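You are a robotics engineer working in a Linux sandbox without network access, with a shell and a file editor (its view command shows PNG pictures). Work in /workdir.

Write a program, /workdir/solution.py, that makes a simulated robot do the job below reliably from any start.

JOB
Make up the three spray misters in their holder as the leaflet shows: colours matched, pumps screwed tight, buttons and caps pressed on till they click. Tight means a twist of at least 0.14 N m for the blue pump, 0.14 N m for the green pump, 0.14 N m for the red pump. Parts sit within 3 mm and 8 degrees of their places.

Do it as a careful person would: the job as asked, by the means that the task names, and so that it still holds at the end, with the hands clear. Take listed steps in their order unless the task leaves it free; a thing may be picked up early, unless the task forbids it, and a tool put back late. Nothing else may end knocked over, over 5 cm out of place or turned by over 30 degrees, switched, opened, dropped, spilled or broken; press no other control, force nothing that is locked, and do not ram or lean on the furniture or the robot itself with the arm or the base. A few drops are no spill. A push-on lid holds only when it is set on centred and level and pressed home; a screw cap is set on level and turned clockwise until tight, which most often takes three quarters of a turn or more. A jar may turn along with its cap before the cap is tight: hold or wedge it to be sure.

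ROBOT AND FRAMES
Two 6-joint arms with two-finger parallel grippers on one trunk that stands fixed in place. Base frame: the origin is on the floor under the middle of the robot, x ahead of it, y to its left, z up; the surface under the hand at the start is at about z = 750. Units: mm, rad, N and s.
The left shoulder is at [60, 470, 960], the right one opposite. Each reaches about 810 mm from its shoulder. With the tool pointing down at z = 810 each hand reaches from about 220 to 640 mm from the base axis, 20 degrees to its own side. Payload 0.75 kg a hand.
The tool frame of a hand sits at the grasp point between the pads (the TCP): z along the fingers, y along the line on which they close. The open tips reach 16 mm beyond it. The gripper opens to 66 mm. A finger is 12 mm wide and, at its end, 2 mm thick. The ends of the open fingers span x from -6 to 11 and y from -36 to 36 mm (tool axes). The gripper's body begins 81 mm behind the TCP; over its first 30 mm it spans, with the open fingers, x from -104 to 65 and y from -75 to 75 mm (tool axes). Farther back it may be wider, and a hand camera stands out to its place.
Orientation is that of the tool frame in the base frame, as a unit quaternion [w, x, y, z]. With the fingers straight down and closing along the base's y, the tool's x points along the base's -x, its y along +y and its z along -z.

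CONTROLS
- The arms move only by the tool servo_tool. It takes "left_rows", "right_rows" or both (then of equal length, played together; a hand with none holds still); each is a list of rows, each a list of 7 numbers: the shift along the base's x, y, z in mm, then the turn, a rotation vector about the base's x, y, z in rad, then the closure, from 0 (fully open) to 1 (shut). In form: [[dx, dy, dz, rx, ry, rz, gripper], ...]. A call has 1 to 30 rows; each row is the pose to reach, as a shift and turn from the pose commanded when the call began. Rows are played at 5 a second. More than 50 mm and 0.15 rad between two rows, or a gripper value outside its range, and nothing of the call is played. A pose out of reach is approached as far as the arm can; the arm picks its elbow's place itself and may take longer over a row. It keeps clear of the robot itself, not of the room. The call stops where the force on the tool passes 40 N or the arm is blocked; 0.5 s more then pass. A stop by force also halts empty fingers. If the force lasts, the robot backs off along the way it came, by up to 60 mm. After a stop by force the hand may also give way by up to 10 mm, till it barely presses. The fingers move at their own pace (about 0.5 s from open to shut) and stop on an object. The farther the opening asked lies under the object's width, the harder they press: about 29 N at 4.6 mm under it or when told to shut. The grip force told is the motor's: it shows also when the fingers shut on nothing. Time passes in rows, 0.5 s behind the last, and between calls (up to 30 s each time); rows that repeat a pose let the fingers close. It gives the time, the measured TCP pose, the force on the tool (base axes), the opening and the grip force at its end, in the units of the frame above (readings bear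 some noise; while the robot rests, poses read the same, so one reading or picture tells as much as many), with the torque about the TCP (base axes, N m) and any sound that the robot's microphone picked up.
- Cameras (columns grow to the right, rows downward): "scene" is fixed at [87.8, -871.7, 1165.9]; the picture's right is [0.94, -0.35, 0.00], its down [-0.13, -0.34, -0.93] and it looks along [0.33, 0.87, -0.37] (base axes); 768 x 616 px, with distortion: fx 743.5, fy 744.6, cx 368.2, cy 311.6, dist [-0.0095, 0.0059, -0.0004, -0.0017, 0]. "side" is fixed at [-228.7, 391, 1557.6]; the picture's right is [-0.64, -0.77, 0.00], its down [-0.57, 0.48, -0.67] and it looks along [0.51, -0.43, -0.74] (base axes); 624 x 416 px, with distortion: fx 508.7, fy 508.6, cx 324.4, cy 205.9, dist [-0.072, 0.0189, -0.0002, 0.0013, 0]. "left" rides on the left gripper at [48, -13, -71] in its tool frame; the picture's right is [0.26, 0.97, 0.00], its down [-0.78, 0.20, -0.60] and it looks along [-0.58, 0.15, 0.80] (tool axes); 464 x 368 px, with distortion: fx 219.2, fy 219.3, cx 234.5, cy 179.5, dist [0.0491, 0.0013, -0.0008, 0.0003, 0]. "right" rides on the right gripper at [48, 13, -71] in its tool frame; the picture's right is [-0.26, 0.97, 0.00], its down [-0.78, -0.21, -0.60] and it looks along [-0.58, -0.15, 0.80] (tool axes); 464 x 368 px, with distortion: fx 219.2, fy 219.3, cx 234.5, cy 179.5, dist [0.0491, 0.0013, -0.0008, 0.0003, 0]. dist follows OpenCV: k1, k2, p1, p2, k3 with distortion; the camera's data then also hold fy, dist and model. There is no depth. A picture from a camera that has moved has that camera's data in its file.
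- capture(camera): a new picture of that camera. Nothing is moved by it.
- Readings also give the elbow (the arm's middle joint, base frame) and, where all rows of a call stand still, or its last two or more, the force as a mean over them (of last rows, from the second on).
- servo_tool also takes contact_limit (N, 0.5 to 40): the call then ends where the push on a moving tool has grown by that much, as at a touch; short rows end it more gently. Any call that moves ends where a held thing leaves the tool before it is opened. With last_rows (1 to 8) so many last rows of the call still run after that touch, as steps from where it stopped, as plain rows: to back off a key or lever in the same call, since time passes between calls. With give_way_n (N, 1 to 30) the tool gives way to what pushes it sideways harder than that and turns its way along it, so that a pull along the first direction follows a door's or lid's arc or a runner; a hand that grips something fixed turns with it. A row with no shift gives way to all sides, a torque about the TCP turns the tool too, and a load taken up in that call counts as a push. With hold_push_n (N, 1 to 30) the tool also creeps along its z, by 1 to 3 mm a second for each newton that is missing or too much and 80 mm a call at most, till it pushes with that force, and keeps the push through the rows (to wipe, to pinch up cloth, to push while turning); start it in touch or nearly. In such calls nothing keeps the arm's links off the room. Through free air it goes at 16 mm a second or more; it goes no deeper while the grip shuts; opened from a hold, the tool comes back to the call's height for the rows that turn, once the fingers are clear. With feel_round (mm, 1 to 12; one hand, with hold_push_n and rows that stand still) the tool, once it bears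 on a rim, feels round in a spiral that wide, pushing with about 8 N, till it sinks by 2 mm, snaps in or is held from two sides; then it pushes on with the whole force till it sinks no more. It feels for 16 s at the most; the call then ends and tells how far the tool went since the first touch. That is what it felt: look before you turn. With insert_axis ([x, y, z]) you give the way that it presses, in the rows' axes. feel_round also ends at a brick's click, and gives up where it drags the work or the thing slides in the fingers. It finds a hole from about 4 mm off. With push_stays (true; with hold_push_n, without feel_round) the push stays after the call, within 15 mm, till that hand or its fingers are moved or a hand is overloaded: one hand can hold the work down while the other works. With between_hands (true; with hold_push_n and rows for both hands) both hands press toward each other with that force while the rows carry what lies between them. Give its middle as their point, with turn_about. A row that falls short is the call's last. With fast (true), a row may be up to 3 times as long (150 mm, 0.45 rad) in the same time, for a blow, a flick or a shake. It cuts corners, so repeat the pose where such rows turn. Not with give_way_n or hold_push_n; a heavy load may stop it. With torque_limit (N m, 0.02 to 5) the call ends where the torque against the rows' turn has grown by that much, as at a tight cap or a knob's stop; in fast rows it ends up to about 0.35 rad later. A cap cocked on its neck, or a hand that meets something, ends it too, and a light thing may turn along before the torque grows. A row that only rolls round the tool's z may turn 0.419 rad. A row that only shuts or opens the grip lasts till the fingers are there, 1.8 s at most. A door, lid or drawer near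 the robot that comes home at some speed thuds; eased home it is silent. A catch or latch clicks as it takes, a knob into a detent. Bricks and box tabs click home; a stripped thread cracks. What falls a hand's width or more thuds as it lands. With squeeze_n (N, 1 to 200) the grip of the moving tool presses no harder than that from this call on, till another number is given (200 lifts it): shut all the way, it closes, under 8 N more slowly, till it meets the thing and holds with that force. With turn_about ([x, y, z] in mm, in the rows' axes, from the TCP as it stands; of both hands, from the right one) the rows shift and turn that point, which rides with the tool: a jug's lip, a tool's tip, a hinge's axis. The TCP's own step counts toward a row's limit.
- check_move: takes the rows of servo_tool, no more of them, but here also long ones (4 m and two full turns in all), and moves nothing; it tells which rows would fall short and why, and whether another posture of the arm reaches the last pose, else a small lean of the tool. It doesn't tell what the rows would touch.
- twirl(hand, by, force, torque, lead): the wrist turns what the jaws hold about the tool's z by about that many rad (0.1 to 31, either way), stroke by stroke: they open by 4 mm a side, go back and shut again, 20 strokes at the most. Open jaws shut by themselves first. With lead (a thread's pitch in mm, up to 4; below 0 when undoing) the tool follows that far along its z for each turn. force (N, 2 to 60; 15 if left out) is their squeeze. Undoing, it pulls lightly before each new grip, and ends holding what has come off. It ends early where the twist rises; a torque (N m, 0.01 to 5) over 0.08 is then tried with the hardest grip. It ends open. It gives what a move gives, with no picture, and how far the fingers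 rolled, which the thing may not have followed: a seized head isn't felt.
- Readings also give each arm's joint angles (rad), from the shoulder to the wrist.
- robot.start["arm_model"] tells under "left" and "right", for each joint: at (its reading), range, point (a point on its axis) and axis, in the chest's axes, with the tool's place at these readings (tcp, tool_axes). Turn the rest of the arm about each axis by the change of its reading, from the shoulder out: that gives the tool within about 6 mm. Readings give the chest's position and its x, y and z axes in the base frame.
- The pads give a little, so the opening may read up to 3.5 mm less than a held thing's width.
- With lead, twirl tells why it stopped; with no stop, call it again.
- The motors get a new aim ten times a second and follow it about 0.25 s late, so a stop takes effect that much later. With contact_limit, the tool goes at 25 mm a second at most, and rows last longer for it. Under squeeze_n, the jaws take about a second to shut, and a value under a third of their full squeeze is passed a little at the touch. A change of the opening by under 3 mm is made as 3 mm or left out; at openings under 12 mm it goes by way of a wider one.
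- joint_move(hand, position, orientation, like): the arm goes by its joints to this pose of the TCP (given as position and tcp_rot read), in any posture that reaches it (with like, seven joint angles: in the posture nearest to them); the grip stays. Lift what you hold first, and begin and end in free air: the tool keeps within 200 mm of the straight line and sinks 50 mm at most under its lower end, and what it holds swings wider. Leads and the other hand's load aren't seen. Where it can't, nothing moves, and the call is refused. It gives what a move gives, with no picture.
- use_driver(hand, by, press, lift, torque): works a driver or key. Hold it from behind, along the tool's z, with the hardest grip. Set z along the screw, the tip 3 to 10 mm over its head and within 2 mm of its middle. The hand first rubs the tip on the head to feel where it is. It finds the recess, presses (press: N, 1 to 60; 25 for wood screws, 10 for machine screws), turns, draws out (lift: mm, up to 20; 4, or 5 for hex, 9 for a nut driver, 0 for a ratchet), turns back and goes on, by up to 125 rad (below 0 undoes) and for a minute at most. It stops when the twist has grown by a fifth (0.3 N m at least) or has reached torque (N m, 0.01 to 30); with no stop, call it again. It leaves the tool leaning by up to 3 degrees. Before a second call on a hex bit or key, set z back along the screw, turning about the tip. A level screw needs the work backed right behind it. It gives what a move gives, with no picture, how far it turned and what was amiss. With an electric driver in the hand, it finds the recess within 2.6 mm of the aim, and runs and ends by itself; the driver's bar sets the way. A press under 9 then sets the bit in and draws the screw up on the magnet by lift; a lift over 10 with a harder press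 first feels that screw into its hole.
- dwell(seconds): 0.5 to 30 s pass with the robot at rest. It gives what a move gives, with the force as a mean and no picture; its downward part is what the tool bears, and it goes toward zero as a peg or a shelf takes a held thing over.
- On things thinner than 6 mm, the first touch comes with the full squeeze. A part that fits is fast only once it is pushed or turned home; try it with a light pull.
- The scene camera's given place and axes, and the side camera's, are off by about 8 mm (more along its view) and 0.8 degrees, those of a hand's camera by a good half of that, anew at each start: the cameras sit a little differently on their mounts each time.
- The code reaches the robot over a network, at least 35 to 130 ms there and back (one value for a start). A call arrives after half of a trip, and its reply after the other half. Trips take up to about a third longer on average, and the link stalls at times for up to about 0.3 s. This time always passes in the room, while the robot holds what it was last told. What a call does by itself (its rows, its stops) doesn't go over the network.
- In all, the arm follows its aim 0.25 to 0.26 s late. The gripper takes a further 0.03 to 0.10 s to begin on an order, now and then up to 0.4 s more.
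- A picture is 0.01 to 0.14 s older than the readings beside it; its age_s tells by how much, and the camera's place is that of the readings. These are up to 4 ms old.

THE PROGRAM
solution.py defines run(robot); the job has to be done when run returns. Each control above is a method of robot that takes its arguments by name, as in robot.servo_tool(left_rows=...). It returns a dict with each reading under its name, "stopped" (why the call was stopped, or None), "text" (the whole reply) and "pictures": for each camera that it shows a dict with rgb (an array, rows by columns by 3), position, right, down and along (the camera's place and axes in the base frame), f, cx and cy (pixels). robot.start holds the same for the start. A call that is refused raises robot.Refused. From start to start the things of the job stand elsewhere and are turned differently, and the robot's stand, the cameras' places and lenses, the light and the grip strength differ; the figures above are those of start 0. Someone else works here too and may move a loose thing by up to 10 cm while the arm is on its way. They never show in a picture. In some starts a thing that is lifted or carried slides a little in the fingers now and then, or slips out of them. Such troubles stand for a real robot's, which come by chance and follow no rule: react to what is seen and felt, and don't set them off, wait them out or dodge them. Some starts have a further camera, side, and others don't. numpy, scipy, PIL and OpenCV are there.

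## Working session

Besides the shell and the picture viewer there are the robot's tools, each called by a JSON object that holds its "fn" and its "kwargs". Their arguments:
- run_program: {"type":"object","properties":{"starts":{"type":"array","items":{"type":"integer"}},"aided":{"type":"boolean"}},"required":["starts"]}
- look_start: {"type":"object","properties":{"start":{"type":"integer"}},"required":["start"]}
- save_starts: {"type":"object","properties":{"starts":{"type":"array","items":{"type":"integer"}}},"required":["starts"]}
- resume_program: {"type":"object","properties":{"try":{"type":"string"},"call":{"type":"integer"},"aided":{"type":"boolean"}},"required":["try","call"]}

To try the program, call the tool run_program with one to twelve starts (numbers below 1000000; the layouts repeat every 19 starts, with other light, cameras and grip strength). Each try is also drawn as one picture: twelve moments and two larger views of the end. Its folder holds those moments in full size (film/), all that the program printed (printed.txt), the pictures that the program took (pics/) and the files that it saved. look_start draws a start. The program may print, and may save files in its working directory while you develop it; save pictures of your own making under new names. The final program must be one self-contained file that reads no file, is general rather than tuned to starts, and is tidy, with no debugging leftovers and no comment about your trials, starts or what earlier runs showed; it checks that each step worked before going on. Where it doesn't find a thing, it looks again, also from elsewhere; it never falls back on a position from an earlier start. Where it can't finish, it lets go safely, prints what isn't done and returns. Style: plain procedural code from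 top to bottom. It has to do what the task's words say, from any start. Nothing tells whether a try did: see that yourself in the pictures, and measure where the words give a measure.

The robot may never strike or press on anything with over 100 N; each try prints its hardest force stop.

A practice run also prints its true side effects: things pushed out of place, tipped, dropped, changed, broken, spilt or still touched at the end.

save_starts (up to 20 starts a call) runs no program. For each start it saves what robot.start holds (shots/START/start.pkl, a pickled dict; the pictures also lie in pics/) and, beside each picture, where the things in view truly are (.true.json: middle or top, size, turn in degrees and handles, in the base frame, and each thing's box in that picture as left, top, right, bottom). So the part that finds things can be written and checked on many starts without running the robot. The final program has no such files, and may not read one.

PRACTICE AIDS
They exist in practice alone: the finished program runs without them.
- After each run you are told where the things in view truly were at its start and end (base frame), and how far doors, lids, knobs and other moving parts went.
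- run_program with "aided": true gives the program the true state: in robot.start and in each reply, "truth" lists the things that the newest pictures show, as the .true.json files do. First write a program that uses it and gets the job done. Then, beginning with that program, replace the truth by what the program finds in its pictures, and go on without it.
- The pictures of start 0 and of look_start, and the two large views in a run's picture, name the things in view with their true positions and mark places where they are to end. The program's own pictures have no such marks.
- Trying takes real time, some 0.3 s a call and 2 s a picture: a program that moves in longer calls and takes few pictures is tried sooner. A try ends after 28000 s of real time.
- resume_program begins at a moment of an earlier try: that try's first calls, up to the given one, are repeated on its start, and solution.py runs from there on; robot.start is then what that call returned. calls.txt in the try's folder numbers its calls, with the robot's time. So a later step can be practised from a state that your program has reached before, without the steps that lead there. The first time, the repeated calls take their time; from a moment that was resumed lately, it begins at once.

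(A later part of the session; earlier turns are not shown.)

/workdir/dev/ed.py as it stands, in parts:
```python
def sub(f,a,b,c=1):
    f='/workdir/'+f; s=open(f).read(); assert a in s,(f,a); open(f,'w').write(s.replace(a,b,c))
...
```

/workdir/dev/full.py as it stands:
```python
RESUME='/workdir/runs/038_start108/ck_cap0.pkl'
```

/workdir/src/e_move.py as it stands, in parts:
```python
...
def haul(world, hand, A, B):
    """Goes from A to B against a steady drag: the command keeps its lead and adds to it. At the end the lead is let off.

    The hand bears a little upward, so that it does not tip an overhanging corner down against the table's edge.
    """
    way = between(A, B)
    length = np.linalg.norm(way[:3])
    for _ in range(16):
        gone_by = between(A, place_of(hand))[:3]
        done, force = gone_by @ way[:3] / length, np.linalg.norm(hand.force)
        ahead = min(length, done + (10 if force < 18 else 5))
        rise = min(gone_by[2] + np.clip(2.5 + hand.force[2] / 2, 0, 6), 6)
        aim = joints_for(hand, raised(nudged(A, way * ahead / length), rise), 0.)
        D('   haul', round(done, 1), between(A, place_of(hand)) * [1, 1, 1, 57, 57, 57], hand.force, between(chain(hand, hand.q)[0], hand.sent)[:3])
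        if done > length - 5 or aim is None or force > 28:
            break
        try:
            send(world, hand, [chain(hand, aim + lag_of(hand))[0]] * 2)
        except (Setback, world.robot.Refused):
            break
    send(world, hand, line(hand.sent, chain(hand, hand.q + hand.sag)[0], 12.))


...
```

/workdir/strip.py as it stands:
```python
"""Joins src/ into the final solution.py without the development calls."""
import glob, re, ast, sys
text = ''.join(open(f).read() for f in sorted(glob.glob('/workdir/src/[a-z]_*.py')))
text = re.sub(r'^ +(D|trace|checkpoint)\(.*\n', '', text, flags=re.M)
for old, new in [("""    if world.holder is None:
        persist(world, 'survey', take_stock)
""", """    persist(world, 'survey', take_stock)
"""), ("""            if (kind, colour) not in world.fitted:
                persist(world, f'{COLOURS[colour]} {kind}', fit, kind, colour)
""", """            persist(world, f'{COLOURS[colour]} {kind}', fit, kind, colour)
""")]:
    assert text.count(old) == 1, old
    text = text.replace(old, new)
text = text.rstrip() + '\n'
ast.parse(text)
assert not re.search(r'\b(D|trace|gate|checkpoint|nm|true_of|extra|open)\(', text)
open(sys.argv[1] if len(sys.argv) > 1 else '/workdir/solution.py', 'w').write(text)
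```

```bash
cd /workdir; grep "haul\|HOOKED\|HOLDER\|STOPPED\|SETBACK\|DRAG" runs/041_start108/log.txt | cut -c1-170
```

```text
[1320] DRAG right [173.   -0.  116.9 -19.5] 0 [347.2]
[1335] HOOKED [ 331.7  -19.5 -119.7] by [-45.5  -4.9  -5.1] ([332.0, -18.0, 767.0], -119.0, 0, [750.0, 784.0])
[1335]    haul -0.1 [-0.2 -0.  -1.   0.9  0.1 -0.1] [0.9 1.5 2.9] [-0.3 -2.7 -6.4]
[1336]    haul 5.2 [ 0.6  5.2  0.2 -0.6  0.4 -0.3] [-2.7 -4.4  1.6] [ 0.6  2.  -3.8]
[1337]    haul 11.0 [ 2.5 10.7  2.2 -0.3  0.4  0. ] [-4.7 -8.   3.7] [ 0.8  6.4 -2.4]
[1338]    haul 16.5 [ 2.9 16.2  3.5 -0.8  0.8  0.1] [ -4.8 -12.1   4.7] [ 1.5 10.8  0.3]
[1339]    haul 25.5 [ 2.5 25.5  4.2 -0.4  0.   0.6] [ -5.3 -13.5   5. ] [ 3.7 11.1  2.2]
[1340]    haul 36.5 [ 4.3 36.4  6.   0.2 -0.1  0.3] [ -6.4 -10.9   2.6] [5.6 9.9 2.3]
[1341]    haul 48.3 [ 8.2 47.6  6.8  0.1 -0.2 -0.5] [ -7.  -10.6   1.9] [5.7 8.  1.5]
[1342]    haul 58.2 [11.7 57.   6.7  0.2  0.1 -0.2] [ -6.7 -11.2   4.1] [4.5 8.5 0.8]
[1348] HOLDER [ 350.2   18.2 -123.6] 0.9523809523809523 ([351.0, 21.0, 767.0], -123.0, 0, [750.0, 784.0])
[1348] DRAG right [173.  -0. 113.  -0.] 0 [287.7]
[1362] HOOKED [ 350.8   19.3 -123.5] by [-50.   0.   0.] ([351.0, 21.0, 767.0], -123.0, 0, [750.0, 784.0])
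[1362]    haul -0.5 [-0.8 -0.1  0.5 -0.7  0.8  0.1] [-2.5 -2.9  2.2] [ 3.6  2.1 -3.2]
[1363]    haul 9.7 [ 7.   7.   3.9  0.1 -0.2 -0.5] [-2.6 -3.2  2.7] [ 1.9  3.  -3.1]
[1364]    haul 11.2 [ 7.3  8.6  3.2 -0.9  0.5  0.6] [-10.  -18.9  10.9] [ 5.3 10.9 -0.2]
[1365]    haul 12.5 [ 7.3 10.1  3.2 -0.6  0.5  0.9] [-11.6 -22.5  12.5] [ 7.  14.1  2.9]
[1371] HOLDER [ 352.8   23.5 -124.1] 0.9308943089430894 ([351.0, 24.0, 767.0], -123.0, 0, [750.0, 784.0])
[1371] DRAG right [173.   32.  116.9  51.5] 0 [279.8]
[1387] HOOKED [ 353.4   24.2 -123.8] by [-40.8  -0.9   7.2] ([351.0, 24.0, 767.0], -123.0, 0, [750.0, 784.0])
[1387]    haul 0.2 [ 0.6 -0.4 -0.1  0.7 -0.2 -0.4] [1.2 1.1 1.9] [-1.8 -2.1 -6.9]
[1388]    haul 5.8 [ 5.3  2.5 -0.4 -0.5  0.5 -0. ] [-3.9 -3.7  1.9] [ 1.   1.7 -3.2]
[1389]    haul 10.9 [ 9.2  5.9  1.1 -0.5  0.5  0.5] [-5.8 -9.1  4.9] [ 4.3  5.3 -1.3]
[1390]    haul 11.2 [ 9.6  5.9  1.3 -1.2  1.3  0.5] [-13.4 -19.5   8.1] [11.3 12.   3.7]
[1391]    haul 11.5 [ 9.8  6.   1.1 -1.2  1.1  0.6] [-13.3 -22.2  10.3] [14.3 15.5  9.1]
[1392]    haul 24.2 [19.4 14.5  3.9  0.7 -1.  -1. ] [-5.1 -8.2 -0.6] [ 8.3 10.7 11.4]
[1393]    haul 43.5 [32.5 29.2 18.2  2.1 -1.7 -0.2] [-2.6 -3.7  1.5] [ 2.9  2.4 -0.7]
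[1394]    haul 52.4 [39.5 34.6 14.2  0.1  0.3 -0.1] [-11.1 -13.3  21.7] [ 6.  -0.3 -9. ]
[1395] STOPPED servo_tool stopped in row 2 (right hand): the force on the tool passed its limit at 40 N (the readings are from after the stop); the commanded pose is now 
[1401] HOLDER [ 365.1   40.7 -121.4] 0.9558232931726908 ([362.0, 39.0, 767.0], -121.0, 0, [750.0, 784.0])
[1401] DRAG right [173.   32.  116.9  51.5] 0 [231.2]
[1417] HOOKED [ 365.3   41.3 -121.2] by [-40.8  -0.9   7.2] ([362.0, 39.0, 767.0], -121.0, 0, [750.0, 784.0])
[1417]    haul -0.8 [-0.8 -0.3 -1.   0.4  0.4  0. ] [1.  0.2 2.4] [-0.  -0.1 -3. ]
[1418]    haul 5.9 [ 5.4  2.7  0.2 -0.1  0.3  0. ] [-4.  -3.5  1.9] [ 1.6  3.2 -0.5]
[1419]    haul 10.9 [ 9.5  5.6  1.4 -0.8  0.3 -0.2] [ -8.1 -10.6   5. ] [4.2 7.7 1.7]
[1420]    haul 18.6 [15.5 10.5  2.8 -0.6  0.5  0.1] [ -7.7 -10.6   0.7] [ 4.7 10.4  5.1]
[1421]    haul 28.6 [22.7 17.5  5.4  0.1 -0.1  0.3] [ -7.9 -10.4   2.2] [ 3.9 11.2  5.6]
[1422]    haul 38.7 [30.3 24.1  5.9 -0.  -0.  -0. ] [ -8.3 -11.8   1.7] [ 3.2 11.7  5.8]
[1423]    haul 49.2 [38.4 30.7  5.9 -0.1 -0.1  0. ] [ -8.2 -12.1   2.4] [ 2. 12.  6.]
[1424]    haul 59.1 [45.8 37.3  5.5 -0.2 -0.2 -0. ] [ -7.8 -11.9   2.1] [ 1.5 12.4  6.6]
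[1430] HOLDER [ 385.5   75.5 -116. ] 0.9681274900398407 ([382.0, 75.0, 767.0], -115.0, 0, [750.0, 784.0])
[1430] DRAG left [ 50.  -68.   30.5 -11.9] 0 [147.4]
[1443] HOOKED [ 385.3   76.  -116. ] by [-23.5  42.3   4.1] ([382.0, 75.0, 767.0], -115.0, 0, [750.0, 784.0])
[1443]    haul -1.4 [-1.2  1.4 -0.2  0.2  0.1  0.2] [-1.9  1.1  2. ] [-0.8 -1.8 -4.2]
[1444]    haul 6.8 [ 6.6 -2.   2.3  0.1 -0.   0. ] [-2.6  5.1  1.3] [ 1.2 -0.9 -3.3]
[1445]    haul 13.7 [13.6 -1.1  4.2  0.1  0.3 -0.6] [-4.1  5.5 -0.1] [ 4.3 -1.8 -2. ]
[1446]    haul 15.7 [15.3 -3.7  4.2  0.5  0.6 -0.1] [-10.4  11.3   4.9] [12.5 -0.7 -0.3]
[1447]    haul 18.7 [18.  -6.4  4.7  0.4  0.3 -0.8] [-9.8  8.9  3.1] [20.   2.9  1. ]
[1448]    haul 23.9 [23.1 -7.7  6.  -0.4 -0.  -1. ] [-11.5   4.4   3.1] [25.3  7.8  1.1]
[1449]    haul 32.1 [31.5 -7.2  7.1 -0.3 -0.1 -0.6] [-8.7  4.8  0.3] [27.4 11.6 -0.1]
[1450]    haul 41.0 [40.5 -6.   6.2  0.  -0.1 -0.1] [-11.5   2.8   2.5] [28.6 13.3 -0.3]
[1451]    haul 52.7 [52.4 -5.6  5.4 -0.2 -0.   0.2] [-13.6   5.6   4.8] [26.9 13.6  0.3]
[1452]    haul 60.7 [60.5 -4.9  6.2 -0.1 -0.   0.5] [-12.2   5.3   1.8] [25.5 11.9  0.1]
[1457] HOLDER [ 424.    65.2 -109.4] 0.8828125 ([422.0, 63.0, 767.0], -109.0, 0, [750.0, 784.0])
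[1457] DRAG right [173.   32.  116.9  51.5] 0 [82.4]
[1473] HOOKED [ 424.8   65.2 -109.4] by [-40.8  -0.9   7.2] ([422.0, 63.0, 767.0], -109.0, 0, [750.0, 784.0])
[1473]    haul -0.0 [ 0.1 -0.1  0.2  1.  -0.6  0.1] [-0.2  0.5  1.8] [ 0.5 -0.5 -2.3]
[1474]    haul 5.8 [ 5.2  3.2 -0.6 -0.5  0.3 -0.5] [-3.6 -3.   1.8] [1.4 4.  1.8]
[1475]    haul 12.3 [ 9.6  8.1  0.4 -0.3  0.1 -0.2] [-6.2 -7.   2. ] [1.6 8.2 4.3]
[1476]    haul 18.9 [15.9 11.6  0.4 -0.9  0.3 -0.3] [ -7.5 -10.5   1.8] [-0.6 13.9  7.9]
[1477]    haul 28.7 [22.1 19.1  4.1  0.1  0.2 -0.4] [ -6.6 -11.7   2. ] [-5.1 17.5  7.9]
[1478]    haul 38.3 [28.1 26.6  5.3 -0.1 -0.2 -0.8] [ -5.9 -12.5   1.9] [-9.7 21.2  8.5]
[1479]    haul 47.8 [32.  35.6  7.1  0.   0.1 -0.1] [ -4.7 -12.8   1.3] [-12.4  23.5   7.6]
[1480]    haul 57.8 [36.7 44.6  6.2 -0.   0.   0.1] [ -4.7 -12.4   2.4] [-13.8  24.3   7.5]
[1486] HOLDER [ 436.3  102.  -104.3] 0.941908713692946 ([433.0, 100.0, 767.0], -103.0, 0, [750.0, 784.0])
[1486] DRAG left [ 50.  -68.   30.5 -11.9] 0 [39.8]
[1500] HOOKED [ 436.4  102.3 -104.2] by [-23.5  42.3   4.1] ([433.0, 100.0, 767.0], -103.0, 0, [750.0, 784.0])
[1500]    haul 0.2 [ 0.2  0.2 -0.2  0.1  0.4  0.3] [ 0.2 -0.3  2.7] [-0.5  1.9 -6. ]
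[1501]    haul 9.9 [ 9.5  5.1  0.   0.6  0.2 -0.1] [-2.6  3.   1.7] [ 0.3 -2.4 -2.3]
[1502]    haul 14.3 [14.3  0.6  2.   0.   0.3 -0.2] [-6.3  6.1  2.7] [ 6.  -1.3 -0.9]
[1503]    haul 16.1 [16.4 -2.2  3.3  0.3  0.3 -0.6] [-8.4  8.2  2.1] [13.8  3.2  1.7]
[1504]    haul 17.7 [18.  -2.6  3.9  0.2  0.4 -0.9] [-11.1   5.3   3.2] [21.8  8.5  3.9]
[1505]    haul 21.9 [22.2 -2.5  5.6  0.  -0.2 -0.9] [-13.5   3.9   5.5] [26.9 14.   4.3]
[1506]    haul 29.8 [29.8  0.8  6.5 -0.5  0.1 -0.1] [-11.    1.4  -0.3] [28.7 16.6  4. ]
[1507]    haul 45.9 [45.6  6.   9.5 -0.4 -0.2  0.3] [-10.8   3.9   1.1] [22.8 14.7  0.6]
[1508]    haul 52.6 [52.5  3.2  6.5  0.2 -0.2 -0.2] [-8.2  4.6  2. ] [26.1 16.9  0.1]
[1509]    haul 59.6 [59.4  4.6  6.1  0.   0.1 -0.1] [-12.7   5.7   4.5] [25.8 17.9  0. ]
[1514] HOLDER [476.2  99.7 -98.1] 0.8685258964143426 ([473.0, 97.0, 767.0], -98.0, 0, [750.0, 784.0])
```

```bash
cd /workdir; python - <<'E'
import sys; sys.path.insert(0,'dev')
from ed import *
f='src/e_move.py'
sub(f,"if done > length - 5 or aim is None or force > 28:","if done > length - 5 or aim is None or force > 28 or gone_by[2] > 12:")
E
cp -r src src_v9; : > dev/full.py; ./build.sh full; python strip.py /tmp/final.py
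```

```text
(no output)
```

{"fn": "run_program", "kwargs": {"starts": [114,115,116,117,118,122,124,125,126,127,129,131], "aided": true}}

```text
start 114: the program ran to its end; ended at 1552 s after 1230 calls; force stops 0; side effects: none; picture: runs/042_start114/film.png
truly, at the start (base frame, mm): bottle holder middle [334.0, -25.0, 767.0], turned -71.0 degrees; blue bottle middle [417.0, 226.0, 814.0], turned -85.0 degrees; blue neck ring middle [322.0, 308.0, 758.0], turned -93.0 degrees; dip tube middle [437.0, -297.0, 818.0], turned -89.0 degrees; green bottle middle [426.0, 378.0, 814.0], turned -99.0 degrees; green neck ring middle [318.0, 238.0, 758.0], turned -93.0 degrees; dip tube middle [439.0, -357.0, 818.0], turned -89.0 degrees; red bottle middle [422.0, 302.0, 814.0], turned -90.0 degrees; red neck ring middle [326.0, 378.0, 758.0], turned -93.0 degrees; dip tube middle [440.0, -417.0, 818.0], turned -89.0 degrees; blue pump middle [382.0, -289.0, 772.0], turned -89.0 degrees; spray button middle [334.0, -290.0, 761.0], turned -89.0 degrees; dust cap middle [290.0, -313.0, 769.0], turned -89.0 degrees; green pump middle [385.0, -428.0, 772.0], turned -89.0 degrees; spray button middle [335.0, -350.0, 761.0], turned -89.0 degrees; dust cap middle [292.0, -373.0, 769.0], turned -89.0 degrees
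truly, at the end (base frame, mm): bottle holder middle [334.0, -25.0, 767.0], turned -71.0 degrees; blue bottle middle [305.0, 70.0, 822.0], turned -71.0 degrees; blue neck ring middle [305.0, 70.0, 860.0], turned -116.0 degrees; dip tube middle [306.0, 70.0, 827.0], turned -61.0 degrees; green bottle middle [339.0, -23.0, 822.0], turned -72.0 degrees; green neck ring middle [339.0, -24.0, 860.0], turned -102.0 degrees; dip tube middle [339.0, -24.0, 827.0], turned -52.0 degrees; red bottle middle [372.0, -118.0, 822.0], turned -73.0 degrees; red neck ring middle [372.0, -118.0, 860.0], turned -147.0 degrees; dip tube middle [372.0, -118.0, 827.0], turned -53.0 degrees; blue pump middle [305.0, 70.0, 886.0], turned -37.0 degrees; spray button middle [372.0, -118.0, 905.0], turned -92.0 degrees; dust cap middle [305.0, 70.0, 902.0], turned -58.0 degrees; green pump middle [339.0, -23.0, 886.0], turned -31.0 degrees; spray button middle [339.0, -23.0, 905.0], turned -37.0 degrees; dust cap middle [339.0, -23.0, 902.0], turned -46.0 degrees
red ring: it is not where it was
The three misters are made up.
calls 1230 real 3432

start 115: the program ran to its end; ended at 1701 s after 1470 calls; force stops 0; side effects: none; picture: runs/042_start115/film.png
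truly, at the start (base frame, mm): bottle holder middle [434.0, 24.0, 767.0], turned 102.0 degrees; blue bottle middle [463.0, 282.0, 814.0], turned -77.0 degrees; blue neck ring middle [357.0, 349.0, 758.0], turned -85.0 degrees; dip tube middle [490.0, -261.0, 818.0], turned -92.0 degrees; green bottle middle [449.0, 434.0, 814.0], turned -91.0 degrees; green neck ring middle [363.0, 279.0, 758.0], turned -85.0 degrees; dip tube middle [488.0, -320.0, 818.0], turned -92.0 degrees; red bottle middle [456.0, 358.0, 814.0], turned -82.0 degrees; red neck ring middle [350.0, 418.0, 758.0], turned -85.0 degrees; dip tube middle [486.0, -380.0, 818.0], turned -92.0 degrees; blue pump middle [435.0, -249.0, 772.0], turned -92.0 degrees; spray button middle [387.0, -247.0, 761.0], turned -92.0 degrees; dust cap middle [343.0, -267.0, 769.0], turned -92.0 degrees; green pump middle [430.0, -388.0, 772.0], turned -92.0 degrees; spray button middle [385.0, -307.0, 761.0], turned -92.0 degrees; dust cap middle [340.0, -327.0, 769.0], turned -92.0 degrees
truly, at the end (base frame, mm): bottle holder middle [424.0, 22.0, 767.0], turned 106.0 degrees; blue bottle middle [446.0, -75.0, 822.0], turned -74.0 degrees; blue neck ring middle [446.0, -75.0, 860.0], turned -160.0 degrees; dip tube middle [391.0, 115.0, 827.0], turned -78.0 degrees; green bottle middle [419.0, 20.0, 822.0], turned -73.0 degrees; green neck ring middle [419.0, 20.0, 860.0], turned -119.0 degrees; dip tube middle [419.0, 20.0, 827.0], turned -62.0 degrees; red bottle middle [391.0, 116.0, 822.0], turned -74.0 degrees; red neck ring middle [390.0, 115.0, 860.0], turned -143.0 degrees; dip tube middle [445.0, -75.0, 827.0], turned -84.0 degrees; blue pump middle [446.0, -75.0, 886.0], turned -63.0 degrees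; spray button middle [446.0, -75.0, 905.0], turned -96.0 degrees; dust cap middle [446.0, -75.0, 902.0], turned -95.0 degrees; green pump middle [419.0, 20.0, 886.0], turned -59.0 degrees; spray button middle [391.0, 116.0, 905.0], turned -80.0 degrees; dust cap middle [391.0, 116.0, 902.0], turned -63.0 degrees
red cap: it is not where it was
The three misters are made up.
calls 1470 real 3965

start 116: the program ran to its end; ended at 1899 s after 1718 calls; force stops 0; side effects: none; picture: runs/042_start116/film.png
truly, at the start (base frame, mm): bottle holder middle [419.0, -28.0, 767.0], turned 124.0 degrees; blue bottle middle [473.0, 212.0, 814.0], turned -84.0 degrees; blue neck ring middle [375.0, 292.0, 758.0], turned -92.0 degrees; dip tube middle [495.0, -301.0, 818.0], turned -93.0 degrees; green bottle middle [478.0, 364.0, 814.0], turned -98.0 degrees; green neck ring middle [373.0, 222.0, 758.0], turned -92.0 degrees; dip tube middle [492.0, -361.0, 818.0], turned -93.0 degrees; red bottle middle [475.0, 288.0, 814.0], turned -89.0 degrees; red neck ring middle [378.0, 362.0, 758.0], turned -92.0 degrees; dip tube middle [489.0, -421.0, 818.0], turned -93.0 degrees; blue pump middle [440.0, -288.0, 772.0], turned -93.0 degrees; spray button middle [392.0, -286.0, 761.0], turned -93.0 degrees; dust cap middle [347.0, -306.0, 769.0], turned -93.0 degrees; green pump middle [434.0, -428.0, 772.0], turned -93.0 degrees; spray button middle [390.0, -346.0, 761.0], turned -93.0 degrees; dust cap middle [345.0, -366.0, 769.0], turned -93.0 degrees
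truly, at the end (base frame, mm): bottle holder middle [399.0, -43.0, 767.0], turned 133.0 degrees; blue bottle middle [464.0, -119.0, 822.0], turned -47.0 degrees; blue neck ring middle [464.0, -119.0, 860.0], turned -136.0 degrees; dip tube middle [327.0, 25.0, 827.0], turned -51.0 degrees; green bottle middle [395.0, -46.0, 822.0], turned 133.0 degrees; green neck ring middle [394.0, -46.0, 860.0], turned -117.0 degrees; dip tube middle [395.0, -46.0, 827.0], turned -64.0 degrees; red bottle middle [326.0, 26.0, 822.0], turned -48.0 degrees; red neck ring middle [326.0, 26.0, 860.0], turned -135.0 degrees; dip tube middle [464.0, -119.0, 827.0], turned -58.0 degrees; blue pump middle [464.0, -119.0, 886.0], turned -51.0 degrees; spray button middle [395.0, -46.0, 905.0], turned -79.0 degrees; dust cap middle [326.0, 26.0, 902.0], turned -67.0 degrees; green pump middle [395.0, -46.0, 886.0], turned -40.0 degrees; spray button middle [326.0, 26.0, 905.0], turned -23.0 degrees; dust cap middle [395.0, -46.0, 902.0], turned -60.0 degrees
blue pump: it does not go onto its seat
The three misters are made up.
calls 1718 real 4336

start 117: the program ran to its end; ended at 2117 s after 1734 calls; force stops 0; side effects: none; picture: runs/042_start117/film.png
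truly, at the start (base frame, mm): bottle holder middle [486.0, -103.0, 767.0], turned 35.0 degrees; blue bottle middle [567.0, 187.0, 814.0], turned -77.0 degrees; blue neck ring middle [461.0, 255.0, 758.0], turned -85.0 degrees; dip tube middle [603.0, -323.0, 818.0], turned -94.0 degrees; green bottle middle [555.0, 338.0, 814.0], turned -91.0 degrees; green neck ring middle [467.0, 185.0, 758.0], turned -85.0 degrees; dip tube middle [599.0, -382.0, 818.0], turned -94.0 degrees; red bottle middle [561.0, 263.0, 814.0], turned -82.0 degrees; red neck ring middle [455.0, 324.0, 758.0], turned -85.0 degrees; dip tube middle [595.0, -442.0, 818.0], turned -94.0 degrees; blue pump middle [549.0, -309.0, 772.0], turned -94.0 degrees; spray button middle [501.0, -305.0, 761.0], turned -94.0 degrees; dust cap middle [456.0, -324.0, 769.0], turned -94.0 degrees; green pump middle [539.0, -448.0, 772.0], turned -94.0 degrees; spray button middle [497.0, -365.0, 761.0], turned -94.0 degrees; dust cap middle [451.0, -384.0, 769.0], turned -94.0 degrees
truly, at the end (base frame, mm): bottle holder middle [467.0, -116.0, 767.0], turned 42.0 degrees; blue bottle middle [389.0, -180.0, 822.0], turned -138.0 degrees; blue neck ring middle [390.0, -180.0, 860.0], turned -171.0 degrees; dip tube middle [536.0, -46.0, 827.0], turned -108.0 degrees; green bottle middle [463.0, -112.0, 822.0], turned -138.0 degrees; green neck ring middle [462.0, -113.0, 860.0], turned -149.0 degrees; dip tube middle [462.0, -113.0, 827.0], turned -64.0 degrees; red bottle middle [537.0, -46.0, 822.0], turned -138.0 degrees; red neck ring middle [536.0, -46.0, 860.0], turned -159.0 degrees; dip tube middle [389.0, -180.0, 827.0], turned -104.0 degrees; blue pump middle [389.0, -180.0, 886.0], turned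 -101.0 degrees; spray button middle [537.0, -46.0, 905.0], turned -101.0 degrees; dust cap middle [537.0, -46.0, 902.0], turned -101.0 degrees; green pump middle [463.0, -112.0, 886.0], turned -120.0 degrees; spray button middle [463.0, -112.0, 905.0], turned -103.0 degrees; dust cap middle [463.0, -112.0, 902.0], turned -109.0 degrees
green pump: it is not where it was
The three misters are made up.
calls 1734 real 4395

start 118: the program ran to its end; ended at 2142 s after 1958 calls; force stops 0; side effects: none; picture: runs/042_start118/film.png
truly, at the start (base frame, mm): bottle holder middle [382.0, -30.0, 767.0], turned 150.0 degrees; blue bottle middle [449.0, 184.0, 814.0], turned -80.0 degrees; blue neck ring middle [346.0, 255.0, 758.0], turned -88.0 degrees; dip tube middle [485.0, -271.0, 818.0], turned -94.0 degrees; green bottle middle [442.0, 336.0, 814.0], turned -94.0 degrees; green neck ring middle [349.0, 185.0, 758.0], turned -88.0 degrees; dip tube middle [481.0, -331.0, 818.0], turned -94.0 degrees; red bottle middle [446.0, 260.0, 814.0], turned -85.0 degrees; red neck ring middle [343.0, 325.0, 758.0], turned -88.0 degrees; dip tube middle [477.0, -391.0, 818.0], turned -94.0 degrees; blue pump middle [430.0, -258.0, 772.0], turned -94.0 degrees; spray button middle [382.0, -255.0, 761.0], turned -94.0 degrees; dust cap middle [337.0, -274.0, 769.0], turned -94.0 degrees; green pump middle [422.0, -398.0, 772.0], turned -94.0 degrees; spray button middle [379.0, -315.0, 761.0], turned -94.0 degrees; dust cap middle [333.0, -334.0, 769.0], turned -94.0 degrees
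truly, at the end (base frame, mm): bottle holder middle [363.0, -55.0, 767.0], turned 138.0 degrees; blue bottle middle [434.0, -126.0, 822.0], turned -43.0 degrees; blue neck ring middle [434.0, -126.0, 860.0], turned -139.0 degrees; dip tube middle [285.0, 8.0, 827.0], turned -56.0 degrees; green bottle middle [359.0, -58.0, 822.0], turned 138.0 degrees; green neck ring middle [360.0, -57.0, 860.0], turned -95.0 degrees; dip tube middle [360.0, -57.0, 827.0], turned -61.0 degrees; red bottle middle [286.0, 9.0, 822.0], turned -44.0 degrees; red neck ring middle [285.0, 8.0, 860.0], turned -131.0 degrees; dip tube middle [434.0, -126.0, 827.0], turned -72.0 degrees; blue pump middle [434.0, -126.0, 886.0], turned -49.0 degrees; spray button middle [286.0, 9.0, 905.0], turned -65.0 degrees; dust cap middle [335.0, -274.0, 769.0], turned -94.0 degrees; green pump middle [359.0, -58.0, 886.0], turned -48.0 degrees; spray button middle [434.0, -126.0, 905.0], turned -86.0 degrees; dust cap middle [331.0, -334.0, 769.0], turned -94.0 degrees
blue ring: it is not where it was
green button: it does not go onto its seat
green button: it does not go onto its seat
green button: it does not go onto its seat
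green button: it does not go onto its seat
green button: it does not go onto its seat
green button: it has left the fingers
green button: it is not to be found
gave up at the green button
Not done: green button, red cap, green cap, blue cap
calls 1958 real 4751

start 122: the program ran to its end; ended at 2302 s after 1835 calls; force stops 0; side effects: none; picture: runs/042_start122/film.png
truly, at the start (base frame, mm): bottle holder middle [489.0, 45.0, 767.0], turned -8.0 degrees; blue bottle middle [549.0, 298.0, 814.0], turned -80.0 degrees; blue neck ring middle [446.0, 370.0, 758.0], turned -88.0 degrees; dip tube middle [585.0, -195.0, 818.0], turned -86.0 degrees; green bottle middle [543.0, 450.0, 814.0], turned -94.0 degrees; green neck ring middle [449.0, 300.0, 758.0], turned -88.0 degrees; dip tube middle [589.0, -255.0, 818.0], turned -86.0 degrees; red bottle middle [546.0, 374.0, 814.0], turned -85.0 degrees; red neck ring middle [444.0, 440.0, 758.0], turned -88.0 degrees; dip tube middle [594.0, -315.0, 818.0], turned -86.0 degrees; blue pump middle [529.0, -190.0, 772.0], turned -86.0 degrees; spray button middle [481.0, -193.0, 761.0], turned -86.0 degrees; dust cap middle [439.0, -218.0, 769.0], turned -86.0 degrees; green pump middle [539.0, -329.0, 772.0], turned -86.0 degrees; spray button middle [486.0, -253.0, 761.0], turned -86.0 degrees; dust cap middle [443.0, -278.0, 769.0], turned -86.0 degrees
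truly, at the end (base frame, mm): bottle holder middle [479.0, 42.0, 767.0], turned -15.0 degrees; blue bottle middle [384.0, 74.0, 822.0], turned -15.0 degrees; blue neck ring middle [384.0, 73.0, 860.0], turned -53.0 degrees; dip tube middle [384.0, 74.0, 827.0], turned 30.0 degrees; green bottle middle [479.0, 47.0, 822.0], turned -15.0 degrees; green neck ring middle [478.0, 46.0, 860.0], turned -50.0 degrees; dip tube middle [575.0, 20.0, 827.0], turned 4.0 degrees; red bottle middle [575.0, 20.0, 822.0], turned -15.0 degrees; red neck ring middle [574.0, 20.0, 860.0], turned -77.0 degrees; dip tube middle [479.0, 46.0, 827.0], turned 22.0 degrees; blue pump middle [384.0, 74.0, 886.0], turned 41.0 degrees; spray button middle [384.0, 74.0, 905.0], turned 17.0 degrees; dust cap middle [384.0, 74.0, 902.0], turned 46.0 degrees; green pump middle [479.0, 47.0, 886.0], turned 39.0 degrees; spray button middle [479.0, 47.0, 905.0], turned 41.0 degrees; dust cap middle [479.0, 47.0, 902.0], turned 24.0 degrees
The three misters are made up.
calls 1835 real 4352

start 124: the program ran to its end; ended at 1648 s after 1327 calls; force stops 0; side effects: none; picture: runs/042_start124/film.png
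truly, at the start (base frame, mm): bottle holder middle [295.0, -125.0, 767.0], turned -81.0 degrees; blue bottle middle [355.0, 109.0, 814.0], turned -82.0 degrees; blue neck ring middle [255.0, 185.0, 758.0], turned -90.0 degrees; dip tube middle [397.0, -429.0, 818.0], turned -91.0 degrees; green bottle middle [355.0, 261.0, 814.0], turned -96.0 degrees; green neck ring middle [255.0, 115.0, 758.0], turned -90.0 degrees; dip tube middle [396.0, -489.0, 818.0], turned -91.0 degrees; red bottle middle [355.0, 185.0, 814.0], turned -87.0 degrees; red neck ring middle [255.0, 255.0, 758.0], turned -90.0 degrees; dip tube middle [396.0, -549.0, 818.0], turned -91.0 degrees; blue pump middle [342.0, -418.0, 772.0], turned -91.0 degrees; spray button middle [294.0, -418.0, 761.0], turned -91.0 degrees; dust cap middle [250.0, -439.0, 769.0], turned -91.0 degrees; green pump middle [341.0, -558.0, 772.0], turned -91.0 degrees; spray button middle [293.0, -478.0, 761.0], turned -91.0 degrees; dust cap middle [249.0, -499.0, 769.0], turned -91.0 degrees
truly, at the end (base frame, mm): bottle holder middle [295.0, -125.0, 767.0], turned -81.0 degrees; blue bottle middle [285.0, -24.0, 822.0], turned -82.0 degrees; blue neck ring middle [285.0, -24.0, 860.0], turned -105.0 degrees; dip tube middle [285.0, -24.0, 827.0], turned -49.0 degrees; green bottle middle [300.0, -124.0, 822.0], turned -83.0 degrees; green neck ring middle [300.0, -124.0, 860.0], turned -126.0 degrees; dip tube middle [300.0, -124.0, 827.0], turned -27.0 degrees; red bottle middle [315.0, -223.0, 822.0], turned -82.0 degrees; red neck ring middle [315.0, -223.0, 860.0], turned -126.0 degrees; dip tube middle [315.0, -223.0, 827.0], turned -28.0 degrees; blue pump middle [285.0, -24.0, 886.0], turned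 -19.0 degrees; spray button middle [315.0, -223.0, 905.0], turned -50.0 degrees; dust cap middle [300.0, -124.0, 902.0], turned -38.0 degrees; green pump middle [300.0, -124.0, 886.0], turned -26.0 degrees; spray button middle [300.0, -124.0, 905.0], turned -43.0 degrees; dust cap middle [315.0, -223.0, 902.0], turned -30.0 degrees
survey: no ring is to be seen
The three misters are made up.
calls 1327 real 3553

start 125: the program ran to its end; ended at 1603 s after 1284 calls; force stops 0; side effects: none; picture: runs/042_start125/film.png
truly, at the start (base frame, mm): bottle holder middle [369.0, -67.0, 767.0], turned -96.0 degrees; blue bottle middle [414.0, 161.0, 814.0], turned -84.0 degrees; blue neck ring middle [316.0, 240.0, 758.0], turned -92.0 degrees; dip tube middle [442.0, -385.0, 818.0], turned -97.0 degrees; green bottle middle [418.0, 313.0, 814.0], turned -98.0 degrees; green neck ring middle [314.0, 170.0, 758.0], turned -92.0 degrees; dip tube middle [434.0, -445.0, 818.0], turned -97.0 degrees; red bottle middle [416.0, 237.0, 814.0], turned -89.0 degrees; red neck ring middle [318.0, 310.0, 758.0], turned -92.0 degrees; dip tube middle [426.0, -504.0, 818.0], turned -97.0 degrees; blue pump middle [389.0, -368.0, 772.0], turned -97.0 degrees; spray button middle [341.0, -362.0, 761.0], turned -97.0 degrees; dust cap middle [294.0, -378.0, 769.0], turned -97.0 degrees; green pump middle [370.0, -507.0, 772.0], turned -97.0 degrees; spray button middle [333.0, -422.0, 761.0], turned -97.0 degrees; dust cap middle [287.0, -438.0, 769.0], turned -97.0 degrees
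truly, at the end (base frame, mm): bottle holder middle [342.0, -68.0, 767.0], turned -86.0 degrees; blue bottle middle [340.0, 32.0, 822.0], turned -86.0 degrees; blue neck ring middle [339.0, 33.0, 860.0], turned -103.0 degrees; dip tube middle [340.0, 33.0, 827.0], turned -45.0 degrees; green bottle middle [347.0, -68.0, 822.0], turned -87.0 degrees; green neck ring middle [347.0, -68.0, 860.0], turned -102.0 degrees; dip tube middle [347.0, -68.0, 827.0], turned -62.0 degrees; red bottle middle [355.0, -168.0, 822.0], turned -87.0 degrees; red neck ring middle [355.0, -167.0, 860.0], turned -141.0 degrees; dip tube middle [355.0, -168.0, 827.0], turned -46.0 degrees; blue pump middle [340.0, 32.0, 886.0], turned -35.0 degrees; spray button middle [347.0, -68.0, 905.0], turned -64.0 degrees; dust cap middle [340.0, 32.0, 902.0], turned -53.0 degrees; green pump middle [347.0, -68.0, 886.0], turned -30.0 degrees; spray button middle [340.0, 32.0, 905.0], turned -24.0 degrees; dust cap middle [347.0, -68.0, 902.0], turned -50.0 degrees
The three misters are made up.
calls 1284 real 3746

start 126: the program ran to its end; ended at 1975 s after 1673 calls; force stops 0; side effects: none; picture: runs/042_start126/film.png
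truly, at the start (base frame, mm): bottle holder middle [457.0, -7.0, 767.0], turned 72.0 degrees; blue bottle middle [522.0, 227.0, 814.0], turned -80.0 degrees; blue neck ring middle [419.0, 299.0, 758.0], turned -88.0 degrees; dip tube middle [543.0, -276.0, 818.0], turned -97.0 degrees; green bottle middle [516.0, 379.0, 814.0], turned -94.0 degrees; green neck ring middle [421.0, 229.0, 758.0], turned -88.0 degrees; dip tube middle [536.0, -336.0, 818.0], turned -97.0 degrees; red bottle middle [519.0, 303.0, 814.0], turned -85.0 degrees; red neck ring middle [416.0, 369.0, 758.0], turned -88.0 degrees; dip tube middle [529.0, -396.0, 818.0], turned -97.0 degrees; blue pump middle [490.0, -260.0, 772.0], turned -97.0 degrees; spray button middle [442.0, -255.0, 761.0], turned -97.0 degrees; dust cap middle [396.0, -271.0, 769.0], turned -97.0 degrees; green pump middle [473.0, -399.0, 772.0], turned -97.0 degrees; spray button middle [435.0, -314.0, 761.0], turned -97.0 degrees; dust cap middle [389.0, -331.0, 769.0], turned -97.0 degrees
truly, at the end (base frame, mm): bottle holder middle [457.0, -33.0, 767.0], turned 72.0 degrees; blue bottle middle [421.0, -126.0, 822.0], turned -108.0 degrees; blue neck ring middle [420.0, -126.0, 860.0], turned -122.0 degrees; dip tube middle [482.0, 63.0, 827.0], turned -54.0 degrees; green bottle middle [452.0, -32.0, 822.0], turned -108.0 degrees; green neck ring middle [451.0, -33.0, 860.0], turned -111.0 degrees; dip tube middle [421.0, -126.0, 827.0], turned -54.0 degrees; red bottle middle [483.0, 63.0, 822.0], turned -108.0 degrees; red neck ring middle [481.0, 63.0, 860.0], turned -121.0 degrees; dip tube middle [451.0, -32.0, 827.0], turned -63.0 degrees; blue pump middle [421.0, -126.0, 886.0], turned -41.0 degrees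; spray button middle [483.0, 63.0, 905.0], turned -70.0 degrees; dust cap middle [483.0, 63.0, 902.0], turned -92.0 degrees; green pump middle [452.0, -32.0, 886.0], turned -47.0 degrees; spray button middle [452.0, -32.0, 905.0], turned -79.0 degrees; dust cap middle [452.0, -32.0, 902.0], turned -61.0 degrees
holder: it has been moved
The three misters are made up.
calls 1673 real 4128

start 127: the program ran to its end; ended at 1950 s after 1621 calls; force stops 0; side effects: none; picture: runs/042_start127/film.png
truly, at the start (base frame, mm): bottle holder middle [474.0, 96.0, 767.0], turned -105.0 degrees; blue bottle middle [533.0, 335.0, 814.0], turned -82.0 degrees; blue neck ring middle [434.0, 412.0, 758.0], turned -90.0 degrees; dip tube middle [525.0, -174.0, 818.0], turned -88.0 degrees; green bottle middle [534.0, 487.0, 814.0], turned -96.0 degrees; green neck ring middle [433.0, 342.0, 758.0], turned -90.0 degrees; dip tube middle [527.0, -234.0, 818.0], turned -88.0 degrees; red bottle middle [534.0, 411.0, 814.0], turned -87.0 degrees; red neck ring middle [434.0, 482.0, 758.0], turned -90.0 degrees; dip tube middle [529.0, -294.0, 818.0], turned -88.0 degrees; blue pump middle [469.0, -166.0, 772.0], turned -88.0 degrees; spray button middle [421.0, -168.0, 761.0], turned -88.0 degrees; dust cap middle [378.0, -191.0, 769.0], turned -88.0 degrees; green pump middle [474.0, -306.0, 772.0], turned -88.0 degrees; spray button middle [423.0, -228.0, 761.0], turned -88.0 degrees; dust cap middle [380.0, -251.0, 769.0], turned -88.0 degrees
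truly, at the end (base frame, mm): bottle holder middle [450.0, 55.0, 767.0], turned -98.0 degrees; blue bottle middle [468.0, 153.0, 822.0], turned -98.0 degrees; blue neck ring middle [467.0, 153.0, 860.0], turned -112.0 degrees; dip tube middle [467.0, 153.0, 827.0], turned -66.0 degrees; green bottle middle [454.0, 54.0, 822.0], turned -98.0 degrees; green neck ring middle [454.0, 54.0, 860.0], turned -110.0 degrees; dip tube middle [454.0, 54.0, 827.0], turned -39.0 degrees; red bottle middle [441.0, -44.0, 822.0], turned -98.0 degrees; red neck ring middle [441.0, -43.0, 860.0], turned -158.0 degrees; dip tube middle [441.0, -43.0, 827.0], turned -40.0 degrees; blue pump middle [468.0, 153.0, 886.0], turned -25.0 degrees; spray button middle [468.0, 153.0, 905.0], turned -58.0 degrees; dust cap middle [468.0, 153.0, 902.0], turned -66.0 degrees; green pump middle [454.0, 54.0, 886.0], turned -29.0 degrees; spray button middle [454.0, 54.0, 905.0], turned -47.0 degrees; dust cap middle [454.0, 54.0, 902.0], turned -57.0 degrees
holder: it has been moved
holder: it has been moved
holder: it has been moved
holder: it has been moved
holder: it has been moved
holder: it has been moved
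holder: it has been moved
gave up at the holder
The three misters are made up.
calls 1621 real 4015

start 129: the program ran to its end; ended at 1639 s after 1438 calls; force stops 0; side effects: none; picture: runs/042_start129/film.png
truly, at the start (base frame, mm): bottle holder middle [407.0, 94.0, 767.0], turned 131.0 degrees; blue bottle middle [464.0, 316.0, 814.0], turned -80.0 degrees; blue neck ring middle [361.0, 388.0, 758.0], turned -88.0 degrees; dip tube middle [486.0, -174.0, 818.0], turned -89.0 degrees; green bottle middle [458.0, 468.0, 814.0], turned -94.0 degrees; green neck ring middle [364.0, 318.0, 758.0], turned -88.0 degrees; dip tube middle [488.0, -234.0, 818.0], turned -89.0 degrees; red bottle middle [461.0, 392.0, 814.0], turned -85.0 degrees; red neck ring middle [358.0, 458.0, 758.0], turned -88.0 degrees; dip tube middle [489.0, -294.0, 818.0], turned -89.0 degrees; blue pump middle [431.0, -166.0, 772.0], turned -89.0 degrees; spray button middle [383.0, -166.0, 761.0], turned -89.0 degrees; dust cap middle [340.0, -189.0, 769.0], turned -89.0 degrees; green pump middle [434.0, -306.0, 772.0], turned -89.0 degrees; spray button middle [384.0, -226.0, 761.0], turned -89.0 degrees; dust cap middle [341.0, -249.0, 769.0], turned -89.0 degrees
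truly, at the end (base frame, mm): bottle holder middle [388.0, 90.0, 767.0], turned 130.0 degrees; blue bottle middle [447.0, 10.0, 822.0], turned -50.0 degrees; blue neck ring middle [446.0, 10.0, 860.0], turned -131.0 degrees; dip tube middle [320.0, 162.0, 827.0], turned -59.0 degrees; green bottle middle [383.0, 87.0, 822.0], turned 130.0 degrees; green neck ring middle [382.0, 87.0, 860.0], turned -108.0 degrees; dip tube middle [382.0, 87.0, 827.0], turned -60.0 degrees; red bottle middle [320.0, 163.0, 822.0], turned -50.0 degrees; red neck ring middle [319.0, 162.0, 860.0], turned -136.0 degrees; dip tube middle [446.0, 11.0, 827.0], turned -57.0 degrees; blue pump middle [447.0, 10.0, 886.0], turned -43.0 degrees; spray button middle [320.0, 163.0, 905.0], turned -76.0 degrees; dust cap middle [320.0, 163.0, 902.0], turned -65.0 degrees; green pump middle [383.0, 87.0, 886.0], turned 48.0 degrees; spray button middle [383.0, 87.0, 905.0], turned -63.0 degrees; dust cap middle [383.0, 87.0, 902.0], turned -53.0 degrees
The three misters are made up.
calls 1438 real 3711

start 131: the program ran to its end; ended at 1693 s after 1446 calls; force stops 0; side effects: none; picture: runs/042_start131/film.png
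truly, at the start (base frame, mm): bottle holder middle [379.0, 28.0, 767.0], turned -100.0 degrees; blue bottle middle [404.0, 297.0, 814.0], turned -86.0 degrees; blue neck ring middle [310.0, 379.0, 758.0], turned -94.0 degrees; dip tube middle [437.0, -256.0, 818.0], turned -93.0 degrees; green bottle middle [415.0, 448.0, 814.0], turned -100.0 degrees; green neck ring middle [305.0, 309.0, 758.0], turned -94.0 degrees; dip tube middle [434.0, -316.0, 818.0], turned -93.0 degrees; red bottle middle [409.0, 372.0, 814.0], turned -91.0 degrees; red neck ring middle [314.0, 449.0, 758.0], turned -94.0 degrees; dip tube middle [430.0, -376.0, 818.0], turned -93.0 degrees; blue pump middle [383.0, -243.0, 772.0], turned -93.0 degrees; spray button middle [335.0, -240.0, 761.0], turned -93.0 degrees; dust cap middle [290.0, -260.0, 769.0], turned -93.0 degrees; green pump middle [375.0, -383.0, 772.0], turned -93.0 degrees; spray button middle [332.0, -300.0, 761.0], turned -93.0 degrees; dust cap middle [286.0, -320.0, 769.0], turned -93.0 degrees
truly, at the end (base frame, mm): bottle holder middle [370.0, 13.0, 767.0], turned -95.0 degrees; blue bottle middle [384.0, 111.0, 822.0], turned -95.0 degrees; blue neck ring middle [383.0, 111.0, 860.0], turned -123.0 degrees; dip tube middle [374.0, 12.0, 827.0], turned -59.0 degrees; green bottle middle [375.0, 12.0, 822.0], turned -95.0 degrees; green neck ring middle [374.0, 12.0, 860.0], turned -129.0 degrees; dip tube middle [383.0, 111.0, 827.0], turned -67.0 degrees; red bottle middle [366.0, -87.0, 822.0], turned -95.0 degrees; red neck ring middle [365.0, -88.0, 860.0], turned -167.0 degrees; dip tube middle [365.0, -88.0, 827.0], turned -62.0 degrees; blue pump middle [384.0, 111.0, 886.0], turned -28.0 degrees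; spray button middle [375.0, 12.0, 905.0], turned -79.0 degrees; dust cap middle [366.0, -87.0, 902.0], turned -78.0 degrees; green pump middle [375.0, 12.0, 886.0], turned -39.0 degrees; spray button middle [366.0, -87.0, 905.0], turned -72.0 degrees; dust cap middle [384.0, 111.0, 902.0], turned -77.0 degrees
holder: it has been moved
The three misters are made up.
calls 1446 real 3783
```

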